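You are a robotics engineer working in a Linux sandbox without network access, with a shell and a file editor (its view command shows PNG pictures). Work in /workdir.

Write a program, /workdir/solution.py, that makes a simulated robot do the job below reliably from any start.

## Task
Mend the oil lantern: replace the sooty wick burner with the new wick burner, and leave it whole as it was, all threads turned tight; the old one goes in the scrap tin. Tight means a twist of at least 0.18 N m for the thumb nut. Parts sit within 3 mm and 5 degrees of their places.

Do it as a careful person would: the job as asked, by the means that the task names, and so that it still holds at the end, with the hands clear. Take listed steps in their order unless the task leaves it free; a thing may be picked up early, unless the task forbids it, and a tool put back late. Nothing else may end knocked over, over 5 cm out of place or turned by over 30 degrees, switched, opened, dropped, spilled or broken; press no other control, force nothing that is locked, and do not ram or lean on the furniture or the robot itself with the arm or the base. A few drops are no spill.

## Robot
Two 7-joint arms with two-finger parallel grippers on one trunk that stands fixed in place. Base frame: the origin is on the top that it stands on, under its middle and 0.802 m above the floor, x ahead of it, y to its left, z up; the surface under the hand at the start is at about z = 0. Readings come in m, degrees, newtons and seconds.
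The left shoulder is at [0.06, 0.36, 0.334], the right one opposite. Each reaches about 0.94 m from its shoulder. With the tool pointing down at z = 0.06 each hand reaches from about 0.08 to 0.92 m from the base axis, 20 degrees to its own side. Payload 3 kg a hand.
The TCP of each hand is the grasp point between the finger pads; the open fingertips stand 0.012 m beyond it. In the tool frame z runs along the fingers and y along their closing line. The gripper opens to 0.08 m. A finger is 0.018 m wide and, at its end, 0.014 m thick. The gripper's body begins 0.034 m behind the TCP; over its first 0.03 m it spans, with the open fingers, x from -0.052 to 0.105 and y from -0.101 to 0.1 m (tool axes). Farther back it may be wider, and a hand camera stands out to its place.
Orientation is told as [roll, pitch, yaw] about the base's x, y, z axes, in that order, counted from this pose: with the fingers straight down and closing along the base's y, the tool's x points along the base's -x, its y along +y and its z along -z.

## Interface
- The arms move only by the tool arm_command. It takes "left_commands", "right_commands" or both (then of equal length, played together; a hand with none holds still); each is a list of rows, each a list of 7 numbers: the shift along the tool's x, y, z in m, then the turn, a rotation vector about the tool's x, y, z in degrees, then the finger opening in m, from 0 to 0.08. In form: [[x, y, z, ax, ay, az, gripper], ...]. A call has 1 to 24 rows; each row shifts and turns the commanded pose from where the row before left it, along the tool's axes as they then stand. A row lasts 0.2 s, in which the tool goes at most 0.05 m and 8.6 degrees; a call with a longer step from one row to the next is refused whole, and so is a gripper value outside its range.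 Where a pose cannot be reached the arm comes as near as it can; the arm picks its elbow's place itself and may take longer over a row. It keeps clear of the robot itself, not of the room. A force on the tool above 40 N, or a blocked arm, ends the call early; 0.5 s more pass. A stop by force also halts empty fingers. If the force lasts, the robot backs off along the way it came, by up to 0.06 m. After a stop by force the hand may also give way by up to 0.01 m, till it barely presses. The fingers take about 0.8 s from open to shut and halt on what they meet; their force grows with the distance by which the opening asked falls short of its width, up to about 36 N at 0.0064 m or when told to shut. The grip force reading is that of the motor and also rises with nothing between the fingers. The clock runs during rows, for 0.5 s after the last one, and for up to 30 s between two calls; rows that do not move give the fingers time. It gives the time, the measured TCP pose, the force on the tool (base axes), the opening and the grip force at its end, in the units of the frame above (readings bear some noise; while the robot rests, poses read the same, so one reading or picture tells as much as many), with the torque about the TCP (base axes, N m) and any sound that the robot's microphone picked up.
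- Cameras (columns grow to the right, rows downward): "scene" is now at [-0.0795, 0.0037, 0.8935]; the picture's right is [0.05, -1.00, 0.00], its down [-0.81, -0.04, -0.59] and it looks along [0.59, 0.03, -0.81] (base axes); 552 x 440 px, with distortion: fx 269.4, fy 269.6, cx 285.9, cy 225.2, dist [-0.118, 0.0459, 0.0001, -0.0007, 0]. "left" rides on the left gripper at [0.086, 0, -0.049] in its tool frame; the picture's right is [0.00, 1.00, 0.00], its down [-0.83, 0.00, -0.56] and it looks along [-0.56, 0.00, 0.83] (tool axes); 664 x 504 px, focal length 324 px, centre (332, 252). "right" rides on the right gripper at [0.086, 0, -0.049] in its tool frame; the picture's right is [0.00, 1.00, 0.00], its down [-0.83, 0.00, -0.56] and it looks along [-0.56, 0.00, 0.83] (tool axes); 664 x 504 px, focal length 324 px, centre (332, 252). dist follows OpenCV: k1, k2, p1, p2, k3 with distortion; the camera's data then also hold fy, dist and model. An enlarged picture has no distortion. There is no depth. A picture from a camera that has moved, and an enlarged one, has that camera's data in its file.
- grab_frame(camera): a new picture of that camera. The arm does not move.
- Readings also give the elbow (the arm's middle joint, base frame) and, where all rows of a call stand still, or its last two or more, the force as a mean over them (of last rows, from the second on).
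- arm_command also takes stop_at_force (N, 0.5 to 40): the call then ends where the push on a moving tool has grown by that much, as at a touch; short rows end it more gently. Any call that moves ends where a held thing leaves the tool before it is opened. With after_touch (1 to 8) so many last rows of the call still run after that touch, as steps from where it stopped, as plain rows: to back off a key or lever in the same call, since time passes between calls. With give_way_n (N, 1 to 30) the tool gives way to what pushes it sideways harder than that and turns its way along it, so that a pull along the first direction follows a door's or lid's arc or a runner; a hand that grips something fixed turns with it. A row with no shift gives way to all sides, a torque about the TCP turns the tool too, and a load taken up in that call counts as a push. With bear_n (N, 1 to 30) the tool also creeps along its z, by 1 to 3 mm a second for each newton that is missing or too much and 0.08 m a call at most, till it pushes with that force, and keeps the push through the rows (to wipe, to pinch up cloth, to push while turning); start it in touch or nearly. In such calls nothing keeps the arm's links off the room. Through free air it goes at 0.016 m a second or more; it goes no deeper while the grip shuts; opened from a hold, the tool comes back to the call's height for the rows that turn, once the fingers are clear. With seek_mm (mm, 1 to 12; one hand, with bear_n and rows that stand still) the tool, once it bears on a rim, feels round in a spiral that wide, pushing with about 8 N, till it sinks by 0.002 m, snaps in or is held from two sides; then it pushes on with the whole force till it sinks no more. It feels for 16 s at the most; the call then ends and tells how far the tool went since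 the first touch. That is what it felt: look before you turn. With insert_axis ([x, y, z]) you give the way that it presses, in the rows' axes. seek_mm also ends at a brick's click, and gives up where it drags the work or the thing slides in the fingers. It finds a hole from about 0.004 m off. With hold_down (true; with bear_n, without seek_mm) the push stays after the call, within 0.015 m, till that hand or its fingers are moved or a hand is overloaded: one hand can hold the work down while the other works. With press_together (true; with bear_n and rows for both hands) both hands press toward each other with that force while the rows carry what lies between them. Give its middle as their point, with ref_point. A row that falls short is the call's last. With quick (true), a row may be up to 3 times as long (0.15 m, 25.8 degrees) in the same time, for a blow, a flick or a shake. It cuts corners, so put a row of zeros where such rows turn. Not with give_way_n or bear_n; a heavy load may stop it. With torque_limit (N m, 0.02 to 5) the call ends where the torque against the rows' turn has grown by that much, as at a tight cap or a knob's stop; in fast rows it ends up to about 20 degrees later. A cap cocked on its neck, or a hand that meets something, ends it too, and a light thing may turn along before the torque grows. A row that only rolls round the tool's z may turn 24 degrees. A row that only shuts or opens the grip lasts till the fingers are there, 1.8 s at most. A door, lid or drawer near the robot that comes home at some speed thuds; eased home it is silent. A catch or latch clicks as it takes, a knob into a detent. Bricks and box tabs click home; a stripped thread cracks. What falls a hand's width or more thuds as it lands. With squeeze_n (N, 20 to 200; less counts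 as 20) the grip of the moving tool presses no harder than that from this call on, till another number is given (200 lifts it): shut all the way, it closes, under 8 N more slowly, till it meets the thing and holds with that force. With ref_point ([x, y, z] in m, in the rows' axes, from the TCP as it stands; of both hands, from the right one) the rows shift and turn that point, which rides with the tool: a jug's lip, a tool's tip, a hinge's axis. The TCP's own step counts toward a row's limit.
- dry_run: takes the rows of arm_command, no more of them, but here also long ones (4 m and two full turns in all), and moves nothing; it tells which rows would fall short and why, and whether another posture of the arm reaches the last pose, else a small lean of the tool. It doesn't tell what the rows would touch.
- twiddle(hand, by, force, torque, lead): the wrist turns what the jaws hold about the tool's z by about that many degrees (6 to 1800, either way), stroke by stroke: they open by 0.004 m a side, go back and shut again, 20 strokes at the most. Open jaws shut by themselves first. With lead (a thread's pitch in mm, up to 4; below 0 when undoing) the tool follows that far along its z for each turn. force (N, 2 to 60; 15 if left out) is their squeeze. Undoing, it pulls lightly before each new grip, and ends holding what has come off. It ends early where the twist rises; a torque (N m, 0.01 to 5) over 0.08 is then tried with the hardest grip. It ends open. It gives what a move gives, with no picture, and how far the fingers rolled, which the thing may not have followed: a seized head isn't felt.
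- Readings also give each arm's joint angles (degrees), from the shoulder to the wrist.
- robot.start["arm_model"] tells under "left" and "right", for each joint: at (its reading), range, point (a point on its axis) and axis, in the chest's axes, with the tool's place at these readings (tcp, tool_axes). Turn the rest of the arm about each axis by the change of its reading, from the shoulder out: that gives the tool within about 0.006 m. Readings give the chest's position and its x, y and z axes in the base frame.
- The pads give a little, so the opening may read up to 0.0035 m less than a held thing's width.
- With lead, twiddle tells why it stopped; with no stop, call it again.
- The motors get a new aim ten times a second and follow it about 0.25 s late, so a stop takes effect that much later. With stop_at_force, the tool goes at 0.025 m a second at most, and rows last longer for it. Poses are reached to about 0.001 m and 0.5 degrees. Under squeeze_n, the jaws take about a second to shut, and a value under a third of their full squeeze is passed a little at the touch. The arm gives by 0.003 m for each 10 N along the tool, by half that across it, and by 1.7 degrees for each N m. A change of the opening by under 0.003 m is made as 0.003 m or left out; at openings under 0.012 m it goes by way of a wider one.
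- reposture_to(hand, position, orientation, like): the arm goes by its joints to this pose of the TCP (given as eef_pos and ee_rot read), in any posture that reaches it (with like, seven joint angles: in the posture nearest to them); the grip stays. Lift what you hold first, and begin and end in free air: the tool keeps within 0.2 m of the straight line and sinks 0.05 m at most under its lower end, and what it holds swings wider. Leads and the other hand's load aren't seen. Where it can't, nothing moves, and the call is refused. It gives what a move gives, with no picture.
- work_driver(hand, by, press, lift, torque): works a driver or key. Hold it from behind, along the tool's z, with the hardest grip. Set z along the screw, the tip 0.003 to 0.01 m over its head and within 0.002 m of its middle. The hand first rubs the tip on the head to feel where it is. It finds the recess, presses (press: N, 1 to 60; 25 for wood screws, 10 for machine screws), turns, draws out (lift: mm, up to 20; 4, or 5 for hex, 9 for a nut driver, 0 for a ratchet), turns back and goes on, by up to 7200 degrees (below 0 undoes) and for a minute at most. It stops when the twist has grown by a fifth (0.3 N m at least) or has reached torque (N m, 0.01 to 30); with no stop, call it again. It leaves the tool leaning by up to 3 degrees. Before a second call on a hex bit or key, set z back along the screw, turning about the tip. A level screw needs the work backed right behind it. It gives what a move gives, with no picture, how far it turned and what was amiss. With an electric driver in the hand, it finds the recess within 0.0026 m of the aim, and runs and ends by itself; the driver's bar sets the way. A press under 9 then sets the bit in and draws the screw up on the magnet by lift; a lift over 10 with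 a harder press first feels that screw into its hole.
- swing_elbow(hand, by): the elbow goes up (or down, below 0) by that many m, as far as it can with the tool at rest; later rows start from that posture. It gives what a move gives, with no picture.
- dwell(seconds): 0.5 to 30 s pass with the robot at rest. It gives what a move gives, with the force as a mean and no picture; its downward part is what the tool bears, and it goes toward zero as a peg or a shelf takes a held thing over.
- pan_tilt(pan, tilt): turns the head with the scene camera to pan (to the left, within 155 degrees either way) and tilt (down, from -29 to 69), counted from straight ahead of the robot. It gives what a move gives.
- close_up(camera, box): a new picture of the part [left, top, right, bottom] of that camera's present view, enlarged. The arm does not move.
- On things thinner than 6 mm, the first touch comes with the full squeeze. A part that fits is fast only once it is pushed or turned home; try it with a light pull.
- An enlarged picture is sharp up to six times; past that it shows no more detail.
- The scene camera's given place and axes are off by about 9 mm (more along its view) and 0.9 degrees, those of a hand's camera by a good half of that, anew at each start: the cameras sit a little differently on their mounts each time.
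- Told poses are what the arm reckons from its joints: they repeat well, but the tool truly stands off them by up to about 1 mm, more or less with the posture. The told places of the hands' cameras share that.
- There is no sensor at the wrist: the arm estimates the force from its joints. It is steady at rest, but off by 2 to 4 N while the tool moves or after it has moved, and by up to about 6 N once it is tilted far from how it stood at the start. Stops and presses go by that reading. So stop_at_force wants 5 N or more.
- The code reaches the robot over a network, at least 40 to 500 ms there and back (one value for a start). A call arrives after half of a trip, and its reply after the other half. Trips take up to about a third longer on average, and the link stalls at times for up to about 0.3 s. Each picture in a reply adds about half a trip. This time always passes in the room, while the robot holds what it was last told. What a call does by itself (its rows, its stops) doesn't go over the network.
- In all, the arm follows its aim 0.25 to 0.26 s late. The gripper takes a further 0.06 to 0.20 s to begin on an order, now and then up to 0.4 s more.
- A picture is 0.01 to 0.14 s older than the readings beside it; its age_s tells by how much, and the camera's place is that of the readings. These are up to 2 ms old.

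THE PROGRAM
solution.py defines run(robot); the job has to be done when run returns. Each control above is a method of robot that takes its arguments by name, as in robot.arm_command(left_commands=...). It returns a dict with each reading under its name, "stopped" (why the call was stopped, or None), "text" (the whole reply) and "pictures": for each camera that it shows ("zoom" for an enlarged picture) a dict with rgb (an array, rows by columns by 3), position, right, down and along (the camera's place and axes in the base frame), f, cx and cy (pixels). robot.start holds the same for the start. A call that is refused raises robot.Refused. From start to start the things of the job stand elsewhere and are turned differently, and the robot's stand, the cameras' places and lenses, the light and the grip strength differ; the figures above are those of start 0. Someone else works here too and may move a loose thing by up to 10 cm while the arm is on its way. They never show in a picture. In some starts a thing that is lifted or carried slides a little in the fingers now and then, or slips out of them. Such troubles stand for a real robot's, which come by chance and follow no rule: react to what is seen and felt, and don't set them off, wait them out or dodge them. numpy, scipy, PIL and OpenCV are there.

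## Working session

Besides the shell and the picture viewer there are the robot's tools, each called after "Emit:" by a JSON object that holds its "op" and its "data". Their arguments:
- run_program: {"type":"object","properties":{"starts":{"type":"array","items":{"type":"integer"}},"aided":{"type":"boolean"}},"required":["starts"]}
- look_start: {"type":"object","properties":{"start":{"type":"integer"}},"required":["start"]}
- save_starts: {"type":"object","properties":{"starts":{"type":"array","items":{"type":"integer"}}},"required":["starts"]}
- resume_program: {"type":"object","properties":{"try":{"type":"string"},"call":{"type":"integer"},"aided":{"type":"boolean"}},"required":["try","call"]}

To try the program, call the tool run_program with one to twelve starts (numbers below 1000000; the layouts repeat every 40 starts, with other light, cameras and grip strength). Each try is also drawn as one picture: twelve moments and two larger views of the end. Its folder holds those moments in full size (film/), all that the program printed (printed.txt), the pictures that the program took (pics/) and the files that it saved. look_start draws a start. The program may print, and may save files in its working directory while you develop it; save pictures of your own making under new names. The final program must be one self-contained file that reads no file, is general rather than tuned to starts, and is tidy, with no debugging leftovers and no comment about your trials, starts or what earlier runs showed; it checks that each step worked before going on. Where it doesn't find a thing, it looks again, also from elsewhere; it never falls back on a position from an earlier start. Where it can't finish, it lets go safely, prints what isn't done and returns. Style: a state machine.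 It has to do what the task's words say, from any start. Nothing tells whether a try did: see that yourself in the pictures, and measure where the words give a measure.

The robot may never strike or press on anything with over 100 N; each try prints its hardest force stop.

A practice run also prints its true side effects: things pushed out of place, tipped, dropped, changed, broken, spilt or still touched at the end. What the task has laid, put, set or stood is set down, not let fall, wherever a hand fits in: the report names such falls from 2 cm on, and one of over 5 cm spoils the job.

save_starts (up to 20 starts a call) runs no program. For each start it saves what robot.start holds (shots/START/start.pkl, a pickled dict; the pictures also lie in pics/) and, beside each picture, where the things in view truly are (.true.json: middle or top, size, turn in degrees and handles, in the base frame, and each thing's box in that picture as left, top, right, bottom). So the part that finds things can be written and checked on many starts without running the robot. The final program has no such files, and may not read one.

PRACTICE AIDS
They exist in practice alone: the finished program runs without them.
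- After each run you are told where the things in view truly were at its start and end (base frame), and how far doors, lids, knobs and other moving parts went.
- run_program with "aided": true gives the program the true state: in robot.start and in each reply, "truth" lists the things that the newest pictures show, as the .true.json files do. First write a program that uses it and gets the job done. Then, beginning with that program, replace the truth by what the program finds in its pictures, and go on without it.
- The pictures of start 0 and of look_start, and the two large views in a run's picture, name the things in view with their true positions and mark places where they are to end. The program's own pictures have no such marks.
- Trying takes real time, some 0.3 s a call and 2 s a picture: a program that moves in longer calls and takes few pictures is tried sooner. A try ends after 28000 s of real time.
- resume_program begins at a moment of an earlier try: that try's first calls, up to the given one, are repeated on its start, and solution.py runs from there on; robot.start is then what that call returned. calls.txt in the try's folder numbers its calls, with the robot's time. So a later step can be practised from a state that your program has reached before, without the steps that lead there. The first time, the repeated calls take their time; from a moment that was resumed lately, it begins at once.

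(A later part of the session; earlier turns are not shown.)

Emit:
{"op": "run_program", "data": {"starts": [0,2,3,5], "aided": true}}

```text
start 0: the program ran to its end; ended at 1126 s after 626 calls; force stops 0; side effects: lantern hood is still touched; picture: runs/027_start0/film.png
truly, at the start (base frame, m): lantern base middle [0.559, -0.218, 0.088], turned 117.0 degrees; new wick burner middle [0.59, -0.05, 0.033], turned -142.0 degrees; glass chimney middle [0.559, -0.218, 0.1], turned 117.0 degrees; lantern hood middle [0.559, -0.218, 0.17], turned 117.0 degrees; thumb nut middle [0.583, -0.264, 0.163], turned 117.0 degrees; thumb nut middle [0.535, -0.172, 0.163], turned 117.0 degrees; sooty wick burner middle [0.559, -0.218, 0.073], turned 117.0 degrees; scrap tin top [0.647, 0.228, 0.014], turned 90.0 degrees; scrap tin middle [0.647, 0.228, 0.025], turned 90.0 degrees; lantern leaflet middle [0.286, -0.114, 0.133], turned 102.0 degrees; tea towel middle [0.302, -0.529, 0.023], its own corners [[0.409, -0.539, 0.003], [0.346, -0.436, 0.004], [0.346, -0.5, 0.061], [0.174, -0.684, 0.008]], 23% lying open
truly, at the end (base frame, m): lantern base middle [0.612, -0.211, 0.088], turned 71.0 degrees; new wick burner middle [0.612, -0.211, 0.073], turned 115.0 degrees; glass chimney middle [0.612, -0.211, 0.1], turned 73.0 degrees; lantern hood middle [0.613, -0.211, 0.17], turned 71.0 degrees; thumb nut middle [0.595, -0.26, 0.163], turned 116.0 degrees; thumb nut middle [0.727, -0.12, 0.018], turned 55.0 degrees; sooty wick burner middle [0.654, 0.234, 0.037], turned 144.0 degrees; scrap tin top [0.647, 0.229, 0.014], turned 90.0 degrees; grey work board middle [0.632, -0.101, 0.01], turned 90.0 degrees; lantern leaflet middle [0.286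, -0.114, 0.133], turned 102.0 degrees; tea towel middle [0.302, -0.529, 0.023], its own corners [[0.409, -0.539, 0.003], [0.346, -0.436, 0.004], [0.346, -0.5, 0.061], [0.174, -0.684, 0.008]], 23% lying open
TIGHTEN: the first thumb nut does not tighten
TIGHTEN: the lantern is not where it was
SCREW_DOWN: the lantern is not where it was
SCREW_DOWN: the lantern is not where it was
SCREW_DOWN: the lantern is not where it was
SCREW_DOWN: the lantern is not where it was
SCREW_DOWN: the lantern is not where it was
Not done: fit the first thumb nut.
Not done: fit the second thumb nut.

start 2: the program ran to its end; ended at 1362 s after 740 calls; force stops 0; side effects: none; picture: runs/027_start2/film.png
truly, at the start (base frame, m): lantern base middle [0.734, -0.133, 0.088], turned 72.0 degrees; new wick burner middle [0.595, -0.326, 0.033], turned 41.0 degrees; glass chimney middle [0.734, -0.133, 0.1], turned 72.0 degrees; lantern hood middle [0.734, -0.133, 0.17], turned 72.0 degrees; thumb nut middle [0.718, -0.182, 0.163], turned 72.0 degrees; thumb nut middle [0.75, -0.083, 0.163], turned 72.0 degrees; sooty wick burner middle [0.734, -0.133, 0.073], turned 72.0 degrees; scrap tin top [0.655, 0.21, 0.014], turned 90.0 degrees; lantern leaflet middle [0.334, -0.122, 0.133], turned 88.0 degrees; scrap tin middle [0.655, 0.21, 0.025], turned 90.0 degrees; grey work board middle [0.64, -0.12, 0.01], turned 90.0 degrees
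truly, at the end (base frame, m): lantern base middle [0.709, -0.137, 0.088], turned 20.0 degrees; new wick burner middle [0.709, -0.137, 0.073], turned 42.0 degrees; glass chimney middle [0.708, -0.137, 0.1], turned 19.0 degrees; lantern hood middle [0.709, -0.136, 0.17], turned 20.0 degrees; thumb nut middle [0.66, -0.154, 0.163], turned 89.0 degrees; thumb nut middle [0.758, -0.119, 0.163], turned 78.0 degrees; sooty wick burner middle [0.659, 0.214, 0.037], turned 35.0 degrees; scrap tin top [0.655, 0.21, 0.014], turned 90.0 degrees; grey work board middle [0.64, -0.12, 0.01], turned 90.0 degrees; scrap tin middle [0.655, 0.21, 0.025], turned 90.0 degrees; lantern leaflet middle [0.334, -0.122, 0.133], turned 88.0 degrees
TIGHTEN: the hand does not get to where it should
SCREW_DOWN: the lantern is not where it was
SCREW_DOWN: the lantern is not where it was
SCREW_DOWN: the lantern is not where it was
SCREW_DOWN: the lantern is not where it was
SCREW_DOWN: the lantern is not where it was
SCREW_DOWN: the lantern is not where it was
Not done: fit the second thumb nut.

start 3: the program ran to its end; ended at 1339 s after 833 calls; force stops 0; side effects: lantern hood is still touched; picture: runs/027_start3/film.png
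truly, at the start (base frame, m): lantern base middle [0.676, -0.103, 0.088], turned 74.0 degrees; new wick burner middle [0.756, -0.332, 0.033], turned 176.0 degrees; glass chimney middle [0.676, -0.103, 0.1], turned 74.0 degrees; lantern hood middle [0.676, -0.103, 0.17], turned 74.0 degrees; thumb nut middle [0.661, -0.153, 0.163], turned 74.0 degrees; thumb nut middle [0.69, -0.053, 0.163], turned 74.0 degrees; sooty wick burner middle [0.676, -0.103, 0.073], turned 74.0 degrees; scrap tin top [0.647, 0.211, 0.014], turned 91.0 degrees; scrap tin middle [0.647, 0.211, 0.025], turned 91.0 degrees; lantern leaflet middle [0.299, -0.169, 0.133], turned 92.0 degrees; grey work board middle [0.635, -0.119, 0.01], turned 91.0 degrees
truly, at the end (base frame, m): lantern base middle [0.687, -0.094, 0.088], turned 5.0 degrees; new wick burner middle [0.686, -0.094, 0.073], turned 143.0 degrees; glass chimney middle [0.687, -0.095, 0.1], turned 5.0 degrees; lantern hood middle [0.686, -0.094, 0.171], turned 5.0 degrees; thumb nut middle [0.635, -0.098, 0.163], turned -116.0 degrees; thumb nut middle [0.738, -0.09, 0.163], turned 61.0 degrees; sooty wick burner middle [0.652, 0.216, 0.037], turned 35.0 degrees; scrap tin top [0.647, 0.211, 0.014], turned 91.0 degrees; grey work board middle [0.635, -0.119, 0.01], turned 91.0 degrees; scrap tin middle [0.647, 0.211, 0.025], turned 91.0 degrees
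TIGHTEN: the second thumb nut does not tighten
TIGHTEN: the lantern is not where it was
SCREW_DOWN: the lantern is not where it was
SCREW_DOWN: the lantern is not where it was
SCREW_DOWN: the lantern is not where it was
SCREW_DOWN: the lantern is not where it was
SCREW_DOWN: the lantern is not where it was
Not done: fit the second thumb nut.

start 5: the program ran to its end; ended at 1242 s after 750 calls; force stops 0; side effects: none; picture: runs/027_start5/film.png
truly, at the start (base frame, m): lantern base middle [0.559, -0.052, 0.088], turned 107.0 degrees; new wick burner middle [0.639, -0.433, 0.033], turned -135.0 degrees; glass chimney middle [0.559, -0.052, 0.1], turned 107.0 degrees; lantern hood middle [0.559, -0.052, 0.17], turned 107.0 degrees; thumb nut middle [0.575, -0.101, 0.163], turned 107.0 degrees; thumb nut middle [0.543, -0.002, 0.163], turned 107.0 degrees; sooty wick burner middle [0.559, -0.052, 0.073], turned 107.0 degrees; scrap tin top [0.607, 0.178, 0.014], turned 90.0 degrees; scrap tin middle [0.607, 0.178, 0.025], turned 90.0 degrees; grey work board middle [0.59, -0.152, 0.01], turned 90.0 degrees; lantern leaflet middle [0.269, -0.105, 0.133], turned 87.0 degrees
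truly, at the end (base frame, m): lantern base middle [0.573, -0.056, 0.088], turned 86.0 degrees; new wick burner middle [0.573, -0.056, 0.073], turned -78.0 degrees; glass chimney middle [0.573, -0.056, 0.1], turned 86.0 degrees; lantern hood middle [0.573, -0.056, 0.17], turned 86.0 degrees; thumb nut middle [0.57, -0.108, 0.163], turned -35.0 degrees; thumb nut middle [0.577, -0.004, 0.163], turned 150.0 degrees; sooty wick burner middle [0.609, 0.178, 0.037], turned 34.0 degrees; scrap tin top [0.607, 0.178, 0.014], turned 90.0 degrees; lantern leaflet middle [0.269, -0.105, 0.133], turned 87.0 degrees
The lantern is mended.
```

```bash
cd /workdir; ls; ls runs | tail -8; wc -l dev/*.py; cat dev/lg.sh; cat dev/mk.sh; cat dev/res.py
```

```text
__pycache__
cues.py
dev
e1.py
e2.py
e3.py
lib0.py
mont.py
pics
runs
shots
solution.py
start0
summ.py
sv.py
v
024_start1
024_start4
025_start4
026_start4
027_start0
027_start2
027_start3
027_start5
  1020 dev/core.py
   948 dev/core_021.py
    52 dev/dims.py
    18 dev/dims2.py
    45 dev/dims3.py
    17 dev/dims4.py
    92 dev/hook.py
    35 dev/ov.py
     8 dev/res.py
    10 dev/t1.py
    18 dev/t2.py
    13 dev/t3.py
    13 dev/t4.py
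    17 dev/t_survey.py
    14 dev/util.py
   123 dev/vis0.py
    14 dev/x1.py
    35 dev/x2.py
  2492 total
#!/bin/bash
# lg.sh run 'state regex' nlines [occurrence] [truth filter]
f=$(ls -d /workdir/runs/$1*|head -1)/log.txt
n=$(grep -nE "$2" $f | sed -n "${4:-1}p" | cut -d: -f1)
sed -n "$((n-${6:-0})),$((n+$3))p" $f | python3 -c "
import sys,re
keep='${5:-}'.split(',')
for l in sys.stdin:
    l=l.rstrip()
    m=re.match(r'(#\d+ T) (.*)',l)
    if m and keep!=['']: l=m[1]+' '+' '.join(x for x in re.findall(r'\w+\(.*?\)',m[2]) if x.split('(')[0] in keep)
    l=re.sub(r'the force on the tool changed.*','force',l).replace('stopped in ','').replace(' p0.0 r0.0','').replace(' p-0.0 r0.0','').replace(' p0.0 r-0.0','').replace(' p-0.0 r-0.0','')
    print(re.sub(r'(?<=[\[ ]) +','',l)[:190])
"
#!/bin/sh
cd /workdir/dev && cat core.py hook.py > ../solution.py && python3 -m py_compile ../solution.py && echo built
# res.py run call [extra.py]: build a solution.py that goes on from the snapshot at that call
import sys,glob,pickle,base64,py_compile
run=sorted(glob.glob(f'/workdir/runs/{sys.argv[1]}*'))[0]
d=pickle.load(open(run+'/snaps.pkl','rb'))[int(sys.argv[2])]
t=open('/workdir/dev/core.py').read()+open('/workdir/dev/hook.py').read()
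t+=f"\nimport base64\n_RESUME=_pk.loads(base64.b64decode({base64.b64encode(pickle.dumps(d))!r}))\n"
if len(sys.argv)>3: t+=open(sys.argv[3]).read()
open('/workdir/solution.py','w').write(t);py_compile.compile('/workdir/solution.py',doraise=True);print('built',d['state'])
```

```bash
cd /workdir; sed -n 1,520p dev/core.py
```

```text
"""Mend the oil lantern: take it apart, swap its wick burner, and put it together again.

The right arm does the work and its hand camera guides it: things are found by fitting the outlines
of their known shapes to the pictures. Lengths are in metres and angles in degrees. A pose is a 4 x 4
matrix; that of a thing lies at the middle of its foot, that of the hand is upright while the fingers
point down, with x the way the camera looks and y along the closing line.
"""
from collections import Counter, namedtuple
from enum import Enum, auto

import cv2
import numpy as np
from numpy.linalg import inv, norm
from scipy.ndimage import gaussian_filter1d
from scipy.spatial.transform import Rotation


class Setback(Exception):
    """A step did not work, so the task in hand has to be taken up afresh."""


# ---------------------------------------------------------------------------------------- geometry

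def rigid(shift=(0, 0, 0), turn=(0, 0, 0)):
    pose = np.eye(4)
    pose[:3, :3] = Rotation.from_rotvec(turn, degrees=True).as_matrix()
    pose[:3, 3] = shift
    return pose


def stance(position, yaw=0.0, pitch=0.0, roll=0.0):
    pose = rigid(position)
    pose[:3, :3] = Rotation.from_euler("xyz", (roll, pitch, yaw), degrees=True).as_matrix()
    return pose


def angles(pose):
    """Yaw, pitch and roll, with the yaw counted along the wrist's range of travel."""
    roll, pitch, yaw = Rotation.from_matrix(pose[:3, :3]).as_euler("xyz", degrees=True)
    return np.array([(yaw + 125) % 360 - 125, pitch, roll])


def coordinates(pose):
    return np.r_[pose[:3, 3], angles(pose)]


def yaw_of(pose):
    return angles(pose)[0]


def raised(pose, height):
    return rigid((0, 0, height)) @ pose


def carry(pose, points):
    return np.asarray(points) @ pose[:3, :3].T + pose[:3, 3]


def unit(angle):
    return np.stack([np.cos(np.radians(angle)), np.sin(np.radians(angle))], -1)


def ticks(reach, step):
    return np.arange(-round(reach / step), round(reach / step) + 1) * step


def lattice(xs, ys, zs=(0.0,)):
    return np.stack(np.meshgrid(xs, ys, zs), -1).reshape(-1, 3)


# ------------------------------------------------------------------------------------------ shapes
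# A shape is a list of convex parts. A part's cue names what sets it off from its surroundings
# ("-" for the lack of it, None for a part that only hides others); a flat mark is not solid.
# Of an arc, only the stretch of outline counts that faces up (1) or down (-1) the shape's axis.

Part = namedtuple("Part", "points cue solid arc", defaults=(True, 0))


def lathe(cue, *profile, x=0.0, arc=0):
    ring = unit(np.arange(0, 360, 7.5))
    points = [np.c_[ring * radius + (x, 0), np.full(len(ring), z)] for radius, z in profile]
    return Part(np.vstack(points), cue, len(profile) > 1, arc)


def block(cue, half_x, half_y, low, high, rounding=0.0):
    corners = lattice((rounding - half_x, half_x - rounding), (rounding - half_y, half_y - rounding), (low, high))
    if rounding:
        corners = np.vstack([corners + (*rounding * way, 0) for way in unit(np.arange(0, 360, 30))])
    return Part(corners, cue)


def placed(shape, pose, seen=True):
    parts = [part._replace(points=carry(pose, part.points)) for part in shape]
    return parts if seen else [Part(part.points, None) for part in parts]


LEVEL = 0.01  # top of the work board
POST_X, POST_TOP, STUD_TOP, PLATE_TOP, DECK = 0.052, 0.1405, 0.156, 0.1444, 0.04
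BASE_RADIUS = 0.068
THREAD_LENGTH, THREAD_PITCH = 0.006, 0.001
TIN_FLOOR, TIN_RIM, TIN_RADIUS = 0.004, 0.03, 0.08
BOARD_HALF = np.array([0.185, 0.45])

BOARD = [block("grey", *BOARD_HALF, -0.001, 0.0)]
TIN = [block("red", 0.065, 0.05, 0.0, TIN_RIM, rounding=0.01)]
FRAME = [lathe("green", (0.0677, 0.028), (0.058, DECK)), lathe("-light", (0.0283, 0.0483))]
FRAME += [lathe("green", (0.00495, DECK), (0.00495, POST_TOP), x=x) for x in (-POST_X, POST_X)]
SOCKET = [lathe("light", (0.0151, 0.0503)), lathe("-light", (0.0112, 0.0503))]


def stud(foot, x):
    return lathe("-green", (0.00295, foot), (0.00295, STUD_TOP - 0.001), (0.002, STUD_TOP), x=x)


def burner(body, wick):
    return [lathe(body, (0.0104, 0.0), (0.0104, 0.01)),
            lathe(body, (0.0159, 0.0101), (0.0159, 0.0257), (0.005, 0.0336)),
            lathe(wick, (0.0042, 0.0336), (0.0042, 0.0455))]


# grip: height of the TCP over the foot; width: the opening while it is held; gap: the opening to take it
Kind = namedtuple("Kind", "shape radius height grip width gap squeeze")

NUT = Kind([lathe("gold", (0.0055, 0.0), (0.0055, 0.004)), lathe("gold", (0.01258, 0.004), (0.01258, 0.0152)),
            lathe("light", (0.01258, 0.0152), arc=-1), lathe("-light", (0.00325, 0.0152))],
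           0.013, 0.015, 0.017, 0.0245, 0.036, 200)
HOOD = Kind([block("green", 0.06585, 0.02885, 0.0, 0.0039), lathe(None, (0.016, 0.004), (0.0195, 0.028), (0.0195, 0.033))],
            0.072, 0.039, 0.0275, 0.037, 0.052, 200)
CHIMNEY = Kind([lathe("glass", (0.0271, 0.0), arc=-1), lathe("-glass", (0.0245, 0.0), arc=1),
                lathe("-glass", (0.0271, 0.1), arc=-1), lathe("glass", (0.0271, 0.1), arc=1),
                lathe(None, (0.0271, 0.0), (0.0271, 0.1))._replace(solid=False)],
               0.028, 0.1, 0.091, 0.054, 0.08, 20)
NEW_BURNER = Kind(burner("gold", "-gold"), 0.016, 0.046, 0.0235, 0.0305, 0.048, 200)
OLD_BURNER = NEW_BURNER._replace(shape=burner("soot", "soot"))


# ------------------------------------------------------------------------------------------ vision

LENS = (-0.086, 0, 0.049)  # in the hand's frame
CUES = {
    "gold": lambda r, g, b, v: np.clip(np.minimum(1.5 * g - 0.5 * r - b, r - b) / v / 0.3, 0, 1),
    "green": lambda r, g, b, v: np.clip((g - np.maximum(r, b)) / v / 0.12, 0, 1),
    "red": lambda r, g, b, v: np.clip((r - 2 * g + b) / v / 0.4, 0, 1),
    "grey": lambda r, g, b, v: np.clip(1.4 - (v - 0.08 - np.minimum(np.minimum(r, g), b)) / v / 0.25, 0, 1),
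    "glass": lambda r, g, b, v: np.clip((2 * g - r - b) / v / 0.07, -0.3, 3),
    "soot": lambda r, g, b, v: np.clip((0.75 - v) / 0.3, 0, 1) * np.clip(1.5 - abs(2 * g - r - b) / v / 0.15, 0, 1),
    "light": lambda r, g, b, v: np.log(v) / 0.5,
}


def sample(image, pixels):
    pixels = pixels.astype(np.float32)
    return cv2.remap(image, pixels[..., 0], pixels[..., 1], cv2.INTER_LINEAR, borderMode=cv2.BORDER_REPLICATE)


def grey_of(picture):
    """The colour that the camera gives to the grey board."""
    colours = picture["rgb"][:2 * len(picture["rgb"]) // 3].reshape(-1, 3).astype(float)
    top = colours.max(1)
    plain = (top - colours.min(1) < 0.2 * top) & (top > np.median(top)) & (top < 252)
    return np.median(colours[plain] if plain.any() else colours, 0)


class Hull:
    """The outline of a convex part in a picture."""

    def __init__(self, pixels):
        self.order = cv2.convexHull(pixels.astype(np.float32), returnPoints=False).ravel()
        self.corners = pixels[self.order]
        sides = np.roll(self.corners, -1, 0) - self.corners
        self.lengths = norm(sides, axis=1) + 1e-9
        self.normals = sides[:, ::-1] * (1, -1) / self.lengths[:, None]

    def covers(self, pixels):
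        return (pixels @ self.normals.T - (self.corners * self.normals).sum(1)).max(1) < 2

    def spread(self, points):
        """Points of the part, evenly spread along this outline, with their normals in the picture."""
        ends = np.cumsum(self.lengths)
        count = int(np.clip(ends[-1] / 4, 12, 150))
        along = (np.arange(count) + 0.5) * ends[-1] / count
        side = np.searchsorted(ends, along)
        share = ((ends[side] - along) / self.lengths[side])[:, None]
        corners = points[self.order]
        return share * corners[side] + (1 - share) * np.roll(corners, -1, 0)[side], self.normals[side]


class View:
    """A picture with its camera. Screens are the outlines of things close in front of the lens."""

    def __init__(self, picture, hand, mount, grey):
        self.hand = hand
        self.told = rigid(carry(hand, LENS))
        axes = np.column_stack([picture[name] for name in ("right", "down", "along")])
        self.told[:3, :3] = Rotation.from_matrix(axes).as_matrix()
        self.camera = self.told @ mount
        self.focal = picture["f"]
        self.centre = np.array([picture["cx"], picture["cy"]]) - 0.5
        self.rgb = (picture["rgb"] / grey).astype(np.float32)
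        self.size = np.array(self.rgb.shape[1::-1])
        self.screens = []
        self.cues = {}

    def local(self, points):
        return (points - self.camera[:3, 3]) @ self.camera[:3, :3]

    def pixels(self, points):
        local = self.local(points)
        return self.centre + self.focal * local[..., :2] / np.maximum(local[..., 2:], 0.01)

    def screen(self, points):
        self.screens.append(Hull(self.pixels(points)))

    def shows(self, pixels):
        shown = ((pixels > 3) & (pixels < self.size - 4)).all(1)
        for hull in self.screens:
            shown &= ~hull.covers(pixels)
        return shown

    def cue(self, name, blur=0.7):
        if (name, blur) not in self.cues:
            if name.startswith("-"):
                image = -self.cue(name[1:], blur)
            elif blur > 0.7:
                image = cv2.GaussianBlur(self.cue(name), (0, 0), blur)
            else:
                r, g, b = cv2.split(cv2.GaussianBlur(self.rgb, (0, 0), blur))
                image = CUES[name](r, g, b, np.maximum(np.maximum(r, g), b) + 0.08)
            self.cues[name, blur] = image
        return self.cues[name, blur]

    def outline(self, shape, pose):
        """Yields the cue, points and picture normals of each stretch of outline that should show."""
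        hulls = [Hull(self.pixels(carry(pose, part.points))) for part in shape]
        for part, hull in zip(shape, hulls):
            if part.cue is None:
                continue
            points, normals = hull.spread(part.points)
            pixels = self.pixels(carry(pose, points))
            shown = self.shows(pixels)
            if part.arc:
                way = self.pixels(carry(pose, points + (0, 0, 0.001 * part.arc))) - pixels
                shown &= (way * normals).sum(1) > 0.35 * norm(way, axis=1)
            for other, other_hull in zip(shape, hulls):
                if other.solid and other is not part:
                    in_front = other.points[:, 2].max() > points[:, 2] + 1e-4
                    shown &= ~(other_hull.covers(pixels) & (in_front | (other.cue == part.cue)))
            if shown.any():
                yield part.cue, points[shown], normals[shown]

    def edges(self, cue, pixels, normals, span):
        """How far along each normal the best edge with that cue lies, and whether there is one."""
        steps = ticks(span + 3, 0.5)
        lines = pixels[:, None] + steps[:, None] * normals[:, None]
        level = sample(self.cue(cue), lines)
        if cue.endswith("glass"):
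            slope = -gaussian_filter1d(level, 3, axis=1, order=1)
        else:
            slope = norm(gaussian_filter1d(sample(self.rgb, lines), 1.4, axis=1, order=1), axis=2)
        before, here, after, offsets = slope[:, 4:-6], slope[:, 5:-5], slope[:, 6:-4], steps[5:-5]
        fall = level[:, :-10] - level[:, 10:]
        is_edge = (here >= before) & (here > after) & (fall > 0.25)
        score = is_edge * np.minimum(fall, 0.8) * np.sqrt(abs(here)) / (1 + (offsets / span) ** 2)
        best = np.arange(len(pixels)), score.argmax(1)
        bend = np.minimum(before[best] - 2 * here[best] + after[best], -1e-9)
        return offsets[best[1]] + 0.25 * np.clip((before[best] - after[best]) / bend, -1, 1), score[best] > 0

    def contrast(self, shape, pose, shifts, blur):
        """How well the shape stands out from the picture at each of these shifts of its pose, 0 to 1."""
        total, count = np.zeros(len(shifts)), 10
        for cue, points, normals in self.outline(shape, pose):
            pixels = self.pixels(carry(pose, points[::2]) + shifts[:, None])
            image, step = self.cue(cue, blur), 1.5 * blur * normals[::2]
            total += np.clip(2 * (sample(image, pixels - step) - sample(image, pixels + step)), 0, 1).sum(1)
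            count += len(step)
        return total / count


# Slack is how far a fit may shift and turn a pose along and about its own axes.
STANDING = (0.02, 0.02, 0, 0, 0, 0)
TURNING = (0.02, 0.02, 0, 0, 0, 10)
RISING = (0.02, 0.02, 0.02, 0, 0, 0)
FIXED = (0, 0, 0, 0, 0, 0)

Sighting = namedtuple("Sighting", "pose quality")


def fit(views, shape, pose, slack, spans=(8, 5, 3, 2), mount_slack=FIXED):
    """Fits the shape's outline to the edges in the views; the quality is the share of it that meets one.

    With mount_slack, the place of the camera on the hand is fitted too and the views are put right.
    """
    scale = np.r_[slack, mount_slack] * np.tile(np.repeat((1, np.pi / 180), 3), 2)
    gone = np.zeros(12)
    for span in spans:
        slopes, misses, count = [np.zeros((0, 12))], [np.zeros(0)], 10
        for view in views:
            for cue, points, normals in view.outline(shape, pose):
                world = carry(pose, points)
                offsets, seen = view.edges(cue, view.pixels(world), normals, span)
                local = view.local(world)
                depth = local[:, 2:]
                pull = view.focal / depth * np.c_[normals, -(normals * local[:, :2] / depth).sum(1)]
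                own = pull @ view.camera[:3, :3].T @ pose[:3, :3]
                slopes.append(np.c_[own, np.cross(points, own), -pull, -np.cross(local, pull)][seen] * scale)
                misses.append(offsets[seen])
                count += len(points)
        slopes, misses = np.vstack(slopes), np.concatenate(misses)
        step = np.zeros(12)
        for width in (span, span / 2, span / 4, span / 4):
            weighted = slopes.T / (1 + ((misses - slopes @ step) / width) ** 2) ** 2 / span
            step = np.linalg.solve(weighted @ slopes + np.eye(12), weighted @ misses - gone)
        gone += step
        change = step * scale
        pose = pose @ rigid(change[:3], np.degrees(change[3:6]))
        for view in views:
            view.camera = view.camera @ rigid(change[6:9], np.degrees(change[9:]))
    return Sighting(pose, np.sum(abs(misses - slopes @ step) < 1.2) / count)


def locate(views, shape, guesses, shifts, slack, blur=3):
    """Tries every guess at every shift, and fits the shape from the likeliest of them."""
    ranked = []
    for guess in guesses:
        scores = sum(view.contrast(shape, guess, shifts, blur) for view in views)
        ranked.append((scores.max(), rigid(shifts[scores.argmax()]) @ guess))
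    ranked.sort(key=lambda entry: -entry[0])
    spans = (4 * blur, 2 * blur, 4, 3, 2)
    return max((fit(views, shape, pose, slack, spans) for _, pose in ranked[:4]), key=lambda seen: seen.quality)


def search(views, shape, places, yaws=None, blur=3):
    """Seeks an upright shape within 0.05 m of any of these places."""
    guesses = [stance(place, yaw) for place in places for yaw in ((0,) if yaws is None else yaws)]
    offsets = ticks(0.05, blur / 700)
    return locate(views, shape, guesses, lattice(offsets, offsets), STANDING if yaws is None else TURNING, blur)


# --------------------------------------------------------------------------------------------- arm

TOOL_AXES = np.array([-1, 1, -1])
FULLY_OPEN = 0.08


class Hand:
    """Moves one hand, and keeps count of the pose that it was last told to take (its aim)."""

    def __init__(self, robot, side):
        self.robot, self.side, self.reply = robot, side, robot.start
        self.aim = self.pose
        self.gap = FULLY_OPEN
        self.rows = []

    def reading(self, name):
        return np.array(self.reply[f"{self.side}_{name}"])

    @property
    def pose(self):
        return stance(self.reading("eef_pos"), *self.reading("ee_rot")[::-1])

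    def row(self, shift=(0, 0, 0), turn=(0, 0, 0)):
        shift, turn = np.round(shift, 4), np.round(turn, 2)
        self.rows.append([*map(float, shift * TOOL_AXES), *map(float, turn * TOOL_AXES), self.gap])
        self.aim = self.aim @ rigid(shift, turn)

    def row_to(self, pose):
        step = inv(self.aim) @ pose
        self.row(step[:3, 3], Rotation.from_matrix(step[:3, :3]).as_rotvec(degrees=True))

    def send(self, **options):
        """Plays the rows that were lined up; tells whether the call was stopped."""
        rows, self.rows = self.rows, []
        self.reply = self.robot.arm_command(**{f"{self.side}_commands": rows}, **options)
        stopped = self.reply["stopped"]
        if stopped and "row's line" in stopped:
            self.aim[2, 3] = self.pose[2, 3]
        elif stopped:
            self.aim = self.pose
        return bool(stopped)

    def move(self, target, pace=0.04, **options):
        """Goes straight to the target, easing in and out; tells whether it was stopped on the way.

        Half of what the hand misses its aim by is made good in the next move.
        """
        for _ in range(5):
            start = coordinates(self.aim)
            way = coordinates(target) - start
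            count = max(norm(way[:3]) / pace, norm(way[3:]) / 7.5)
            part = 1 / max(np.ceil(count / 19), 1)
            shares = np.r_[1, 2, np.full(int(count * part), 3), 2, 1] if count > 0.5 else np.ones(1)
            for share in np.cumsum(shares) / shares.sum():
                point = start + share * part * way
                self.row_to(stance(point[:3], *point[3:]))
            self.row()
            if self.send(**options):
                return True
            miss = coordinates(self.pose) - coordinates(self.aim)
            arrived = norm(miss[:3]) < 0.002 and norm(miss[3:]) < 1.5
            point = coordinates(self.aim) + (0.5 if arrived else 1) * miss
            self.aim = stance(point[:3], *point[3:])
            if arrived and part == 1:
                return False
        raise Setback("the hand does not get to where it should")

    def press(self, depth, force):
        """Feels its way straight down; tells whether it met anything."""
        count = int(np.clip(depth / 0.0015, 1, 22))
        for _ in range(count):
            self.row_to(raised(self.aim, -depth / count))
        self.row()
        return self.send(stop_at_force=force)

    def grip(self, gap, **options):
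        self.gap = gap
        self.row()
        self.row()
        self.send(**options)
        return float(self.reading("width"))

    def roll(self, angle, step=22.5):
        count = int(np.ceil(abs(angle) / step - 1e-6))
        for _ in range(count):
            self.row(turn=(0, 0, angle / count))
        self.row()


def hand_points(gap):
    """Points on the underside of the hand, in its own frame."""
    fingers = lattice((-0.009, 0.009), np.outer((-1, 1), (gap / 2, gap / 2 + 0.02)).ravel(), (-0.012,))
    body = lattice((-0.032, 0, 0.032), ticks(0.104, 0.013), (0.034,))
    spine = lattice(np.arange(-0.11, 0.053, 0.0135), (-0.016, 0.016), (0.034,))
    return np.vstack([fingers, body, spine])


def finger_faces(gap):
    """The sides of the two fingers that face the camera, in the hand's frame."""
    face = np.array([(0, -0.012), (0.014, -0.012), (0.07, 0.04), (0.03, 0.04), (0, 0.012)]) + (gap / 2, 0)
    return [np.c_[np.full(len(face), -0.009), face * (side, 1)] for side in (-1, 1)]


# --------------------------------------------------------------------------------------------- job

class State(Enum):
    SURVEY = auto()
    CALIBRATE = auto()
    TAKE_STOCK = auto()
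    NEXT_TASK = auto()
    UNSCREW = auto()
    TAKE_OFF = auto()
    PICK_UP = auto()
    PARK = auto()
    SCRAP = auto()
    FIT = auto()
    SCREW_DOWN = auto()
    TIGHTEN = auto()
    INSPECT = auto()
    GIVE_UP = auto()
    DONE = auto()


class Thing:
    """A part of the lantern. Its seat is its place there; pose is where it was last seen when loose."""

    def __init__(self, name, kind, seat, fitted=True):
        self.name, self.kind, self.seat, self.fitted = name, kind, rigid(seat), fitted
        self.pose = None
        self.spot = None
        self.rise = 0.0


Task = namedtuple("Task", "thing goal")
Obstacle = namedtuple("Obstacle", "xy radius top")

SURVEY_PLACES = [(0.47, -0.33, 0.42), (0.47, -0.15, 0.42), (0.47, 0.03, 0.42)]
IDLE_PLACE = (0.42, 0.47, 0.42)
REACH = 0.79  # from the shoulder, with the fingers straight down
STROKE = 90
PECKS = [(*0.00045 * np.sqrt(k) * unit(137.5 * k), 0) for k in range(14)]
MAX_SETBACKS = 6


class Job:
    def __init__(self, robot):
        self.robot = robot
        self.hand = Hand(robot, "right")
        self.shoulder = np.add(robot.start["chest position"], robot.start["arm_model"]["right"]["point"][0])[:2]
        self.mount, self.grey = np.eye(4), np.full(3, 180.0)
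        self.board = self.lantern = self.tin = None
        self.overview, self.offsets = [], []
        self.clutter = np.zeros((0, 2))
        self.held, self.grasp = None, None

        self.nuts = [Thing(f"{which} thumb nut", NUT, (x, 0, PLATE_TOP))
                     for which, x in (("first", -POST_X), ("second", POST_X))]
        self.hood = Thing("hood", HOOD, (0, 0, POST_TOP))
        self.chimney = Thing("chimney", CHIMNEY, (0, 0, DECK))
        self.old = Thing("sooty burner", OLD_BURNER, (0, 0, DECK))
        self.new = Thing("new burner", NEW_BURNER, (0, 0, DECK), fitted=False)
        self.things = [*self.nuts, self.hood, self.chimney, self.old, self.new]
        self.tasks = [Task(thing, State.PARK) for thing in (*self.nuts, self.hood, self.chimney)]
        self.tasks += [Task(self.old, State.SCRAP)]
        self.tasks += [Task(thing, State.FIT) for thing in (self.new, self.chimney, self.hood, *self.nuts)]

    def run(self):
        state, setbacks = State.SURVEY, Counter()
        while state is not State.DONE:
            try:
                state = getattr(self, state.name.lower())()
            except (Setback, self.robot.Refused) as trouble:
                print(f"{state.name}: {trouble}")
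                self.hand.rows = []
                setbacks[len(self.tasks)] += 1
                if state is State.GIVE_UP:
                    state = State.DONE
                elif setbacks[len(self.tasks)] > MAX_SETBACKS:
                    state = State.GIVE_UP
                else:
                    state = State.SURVEY if self.new.pose is None else State.NEXT_TASK
```

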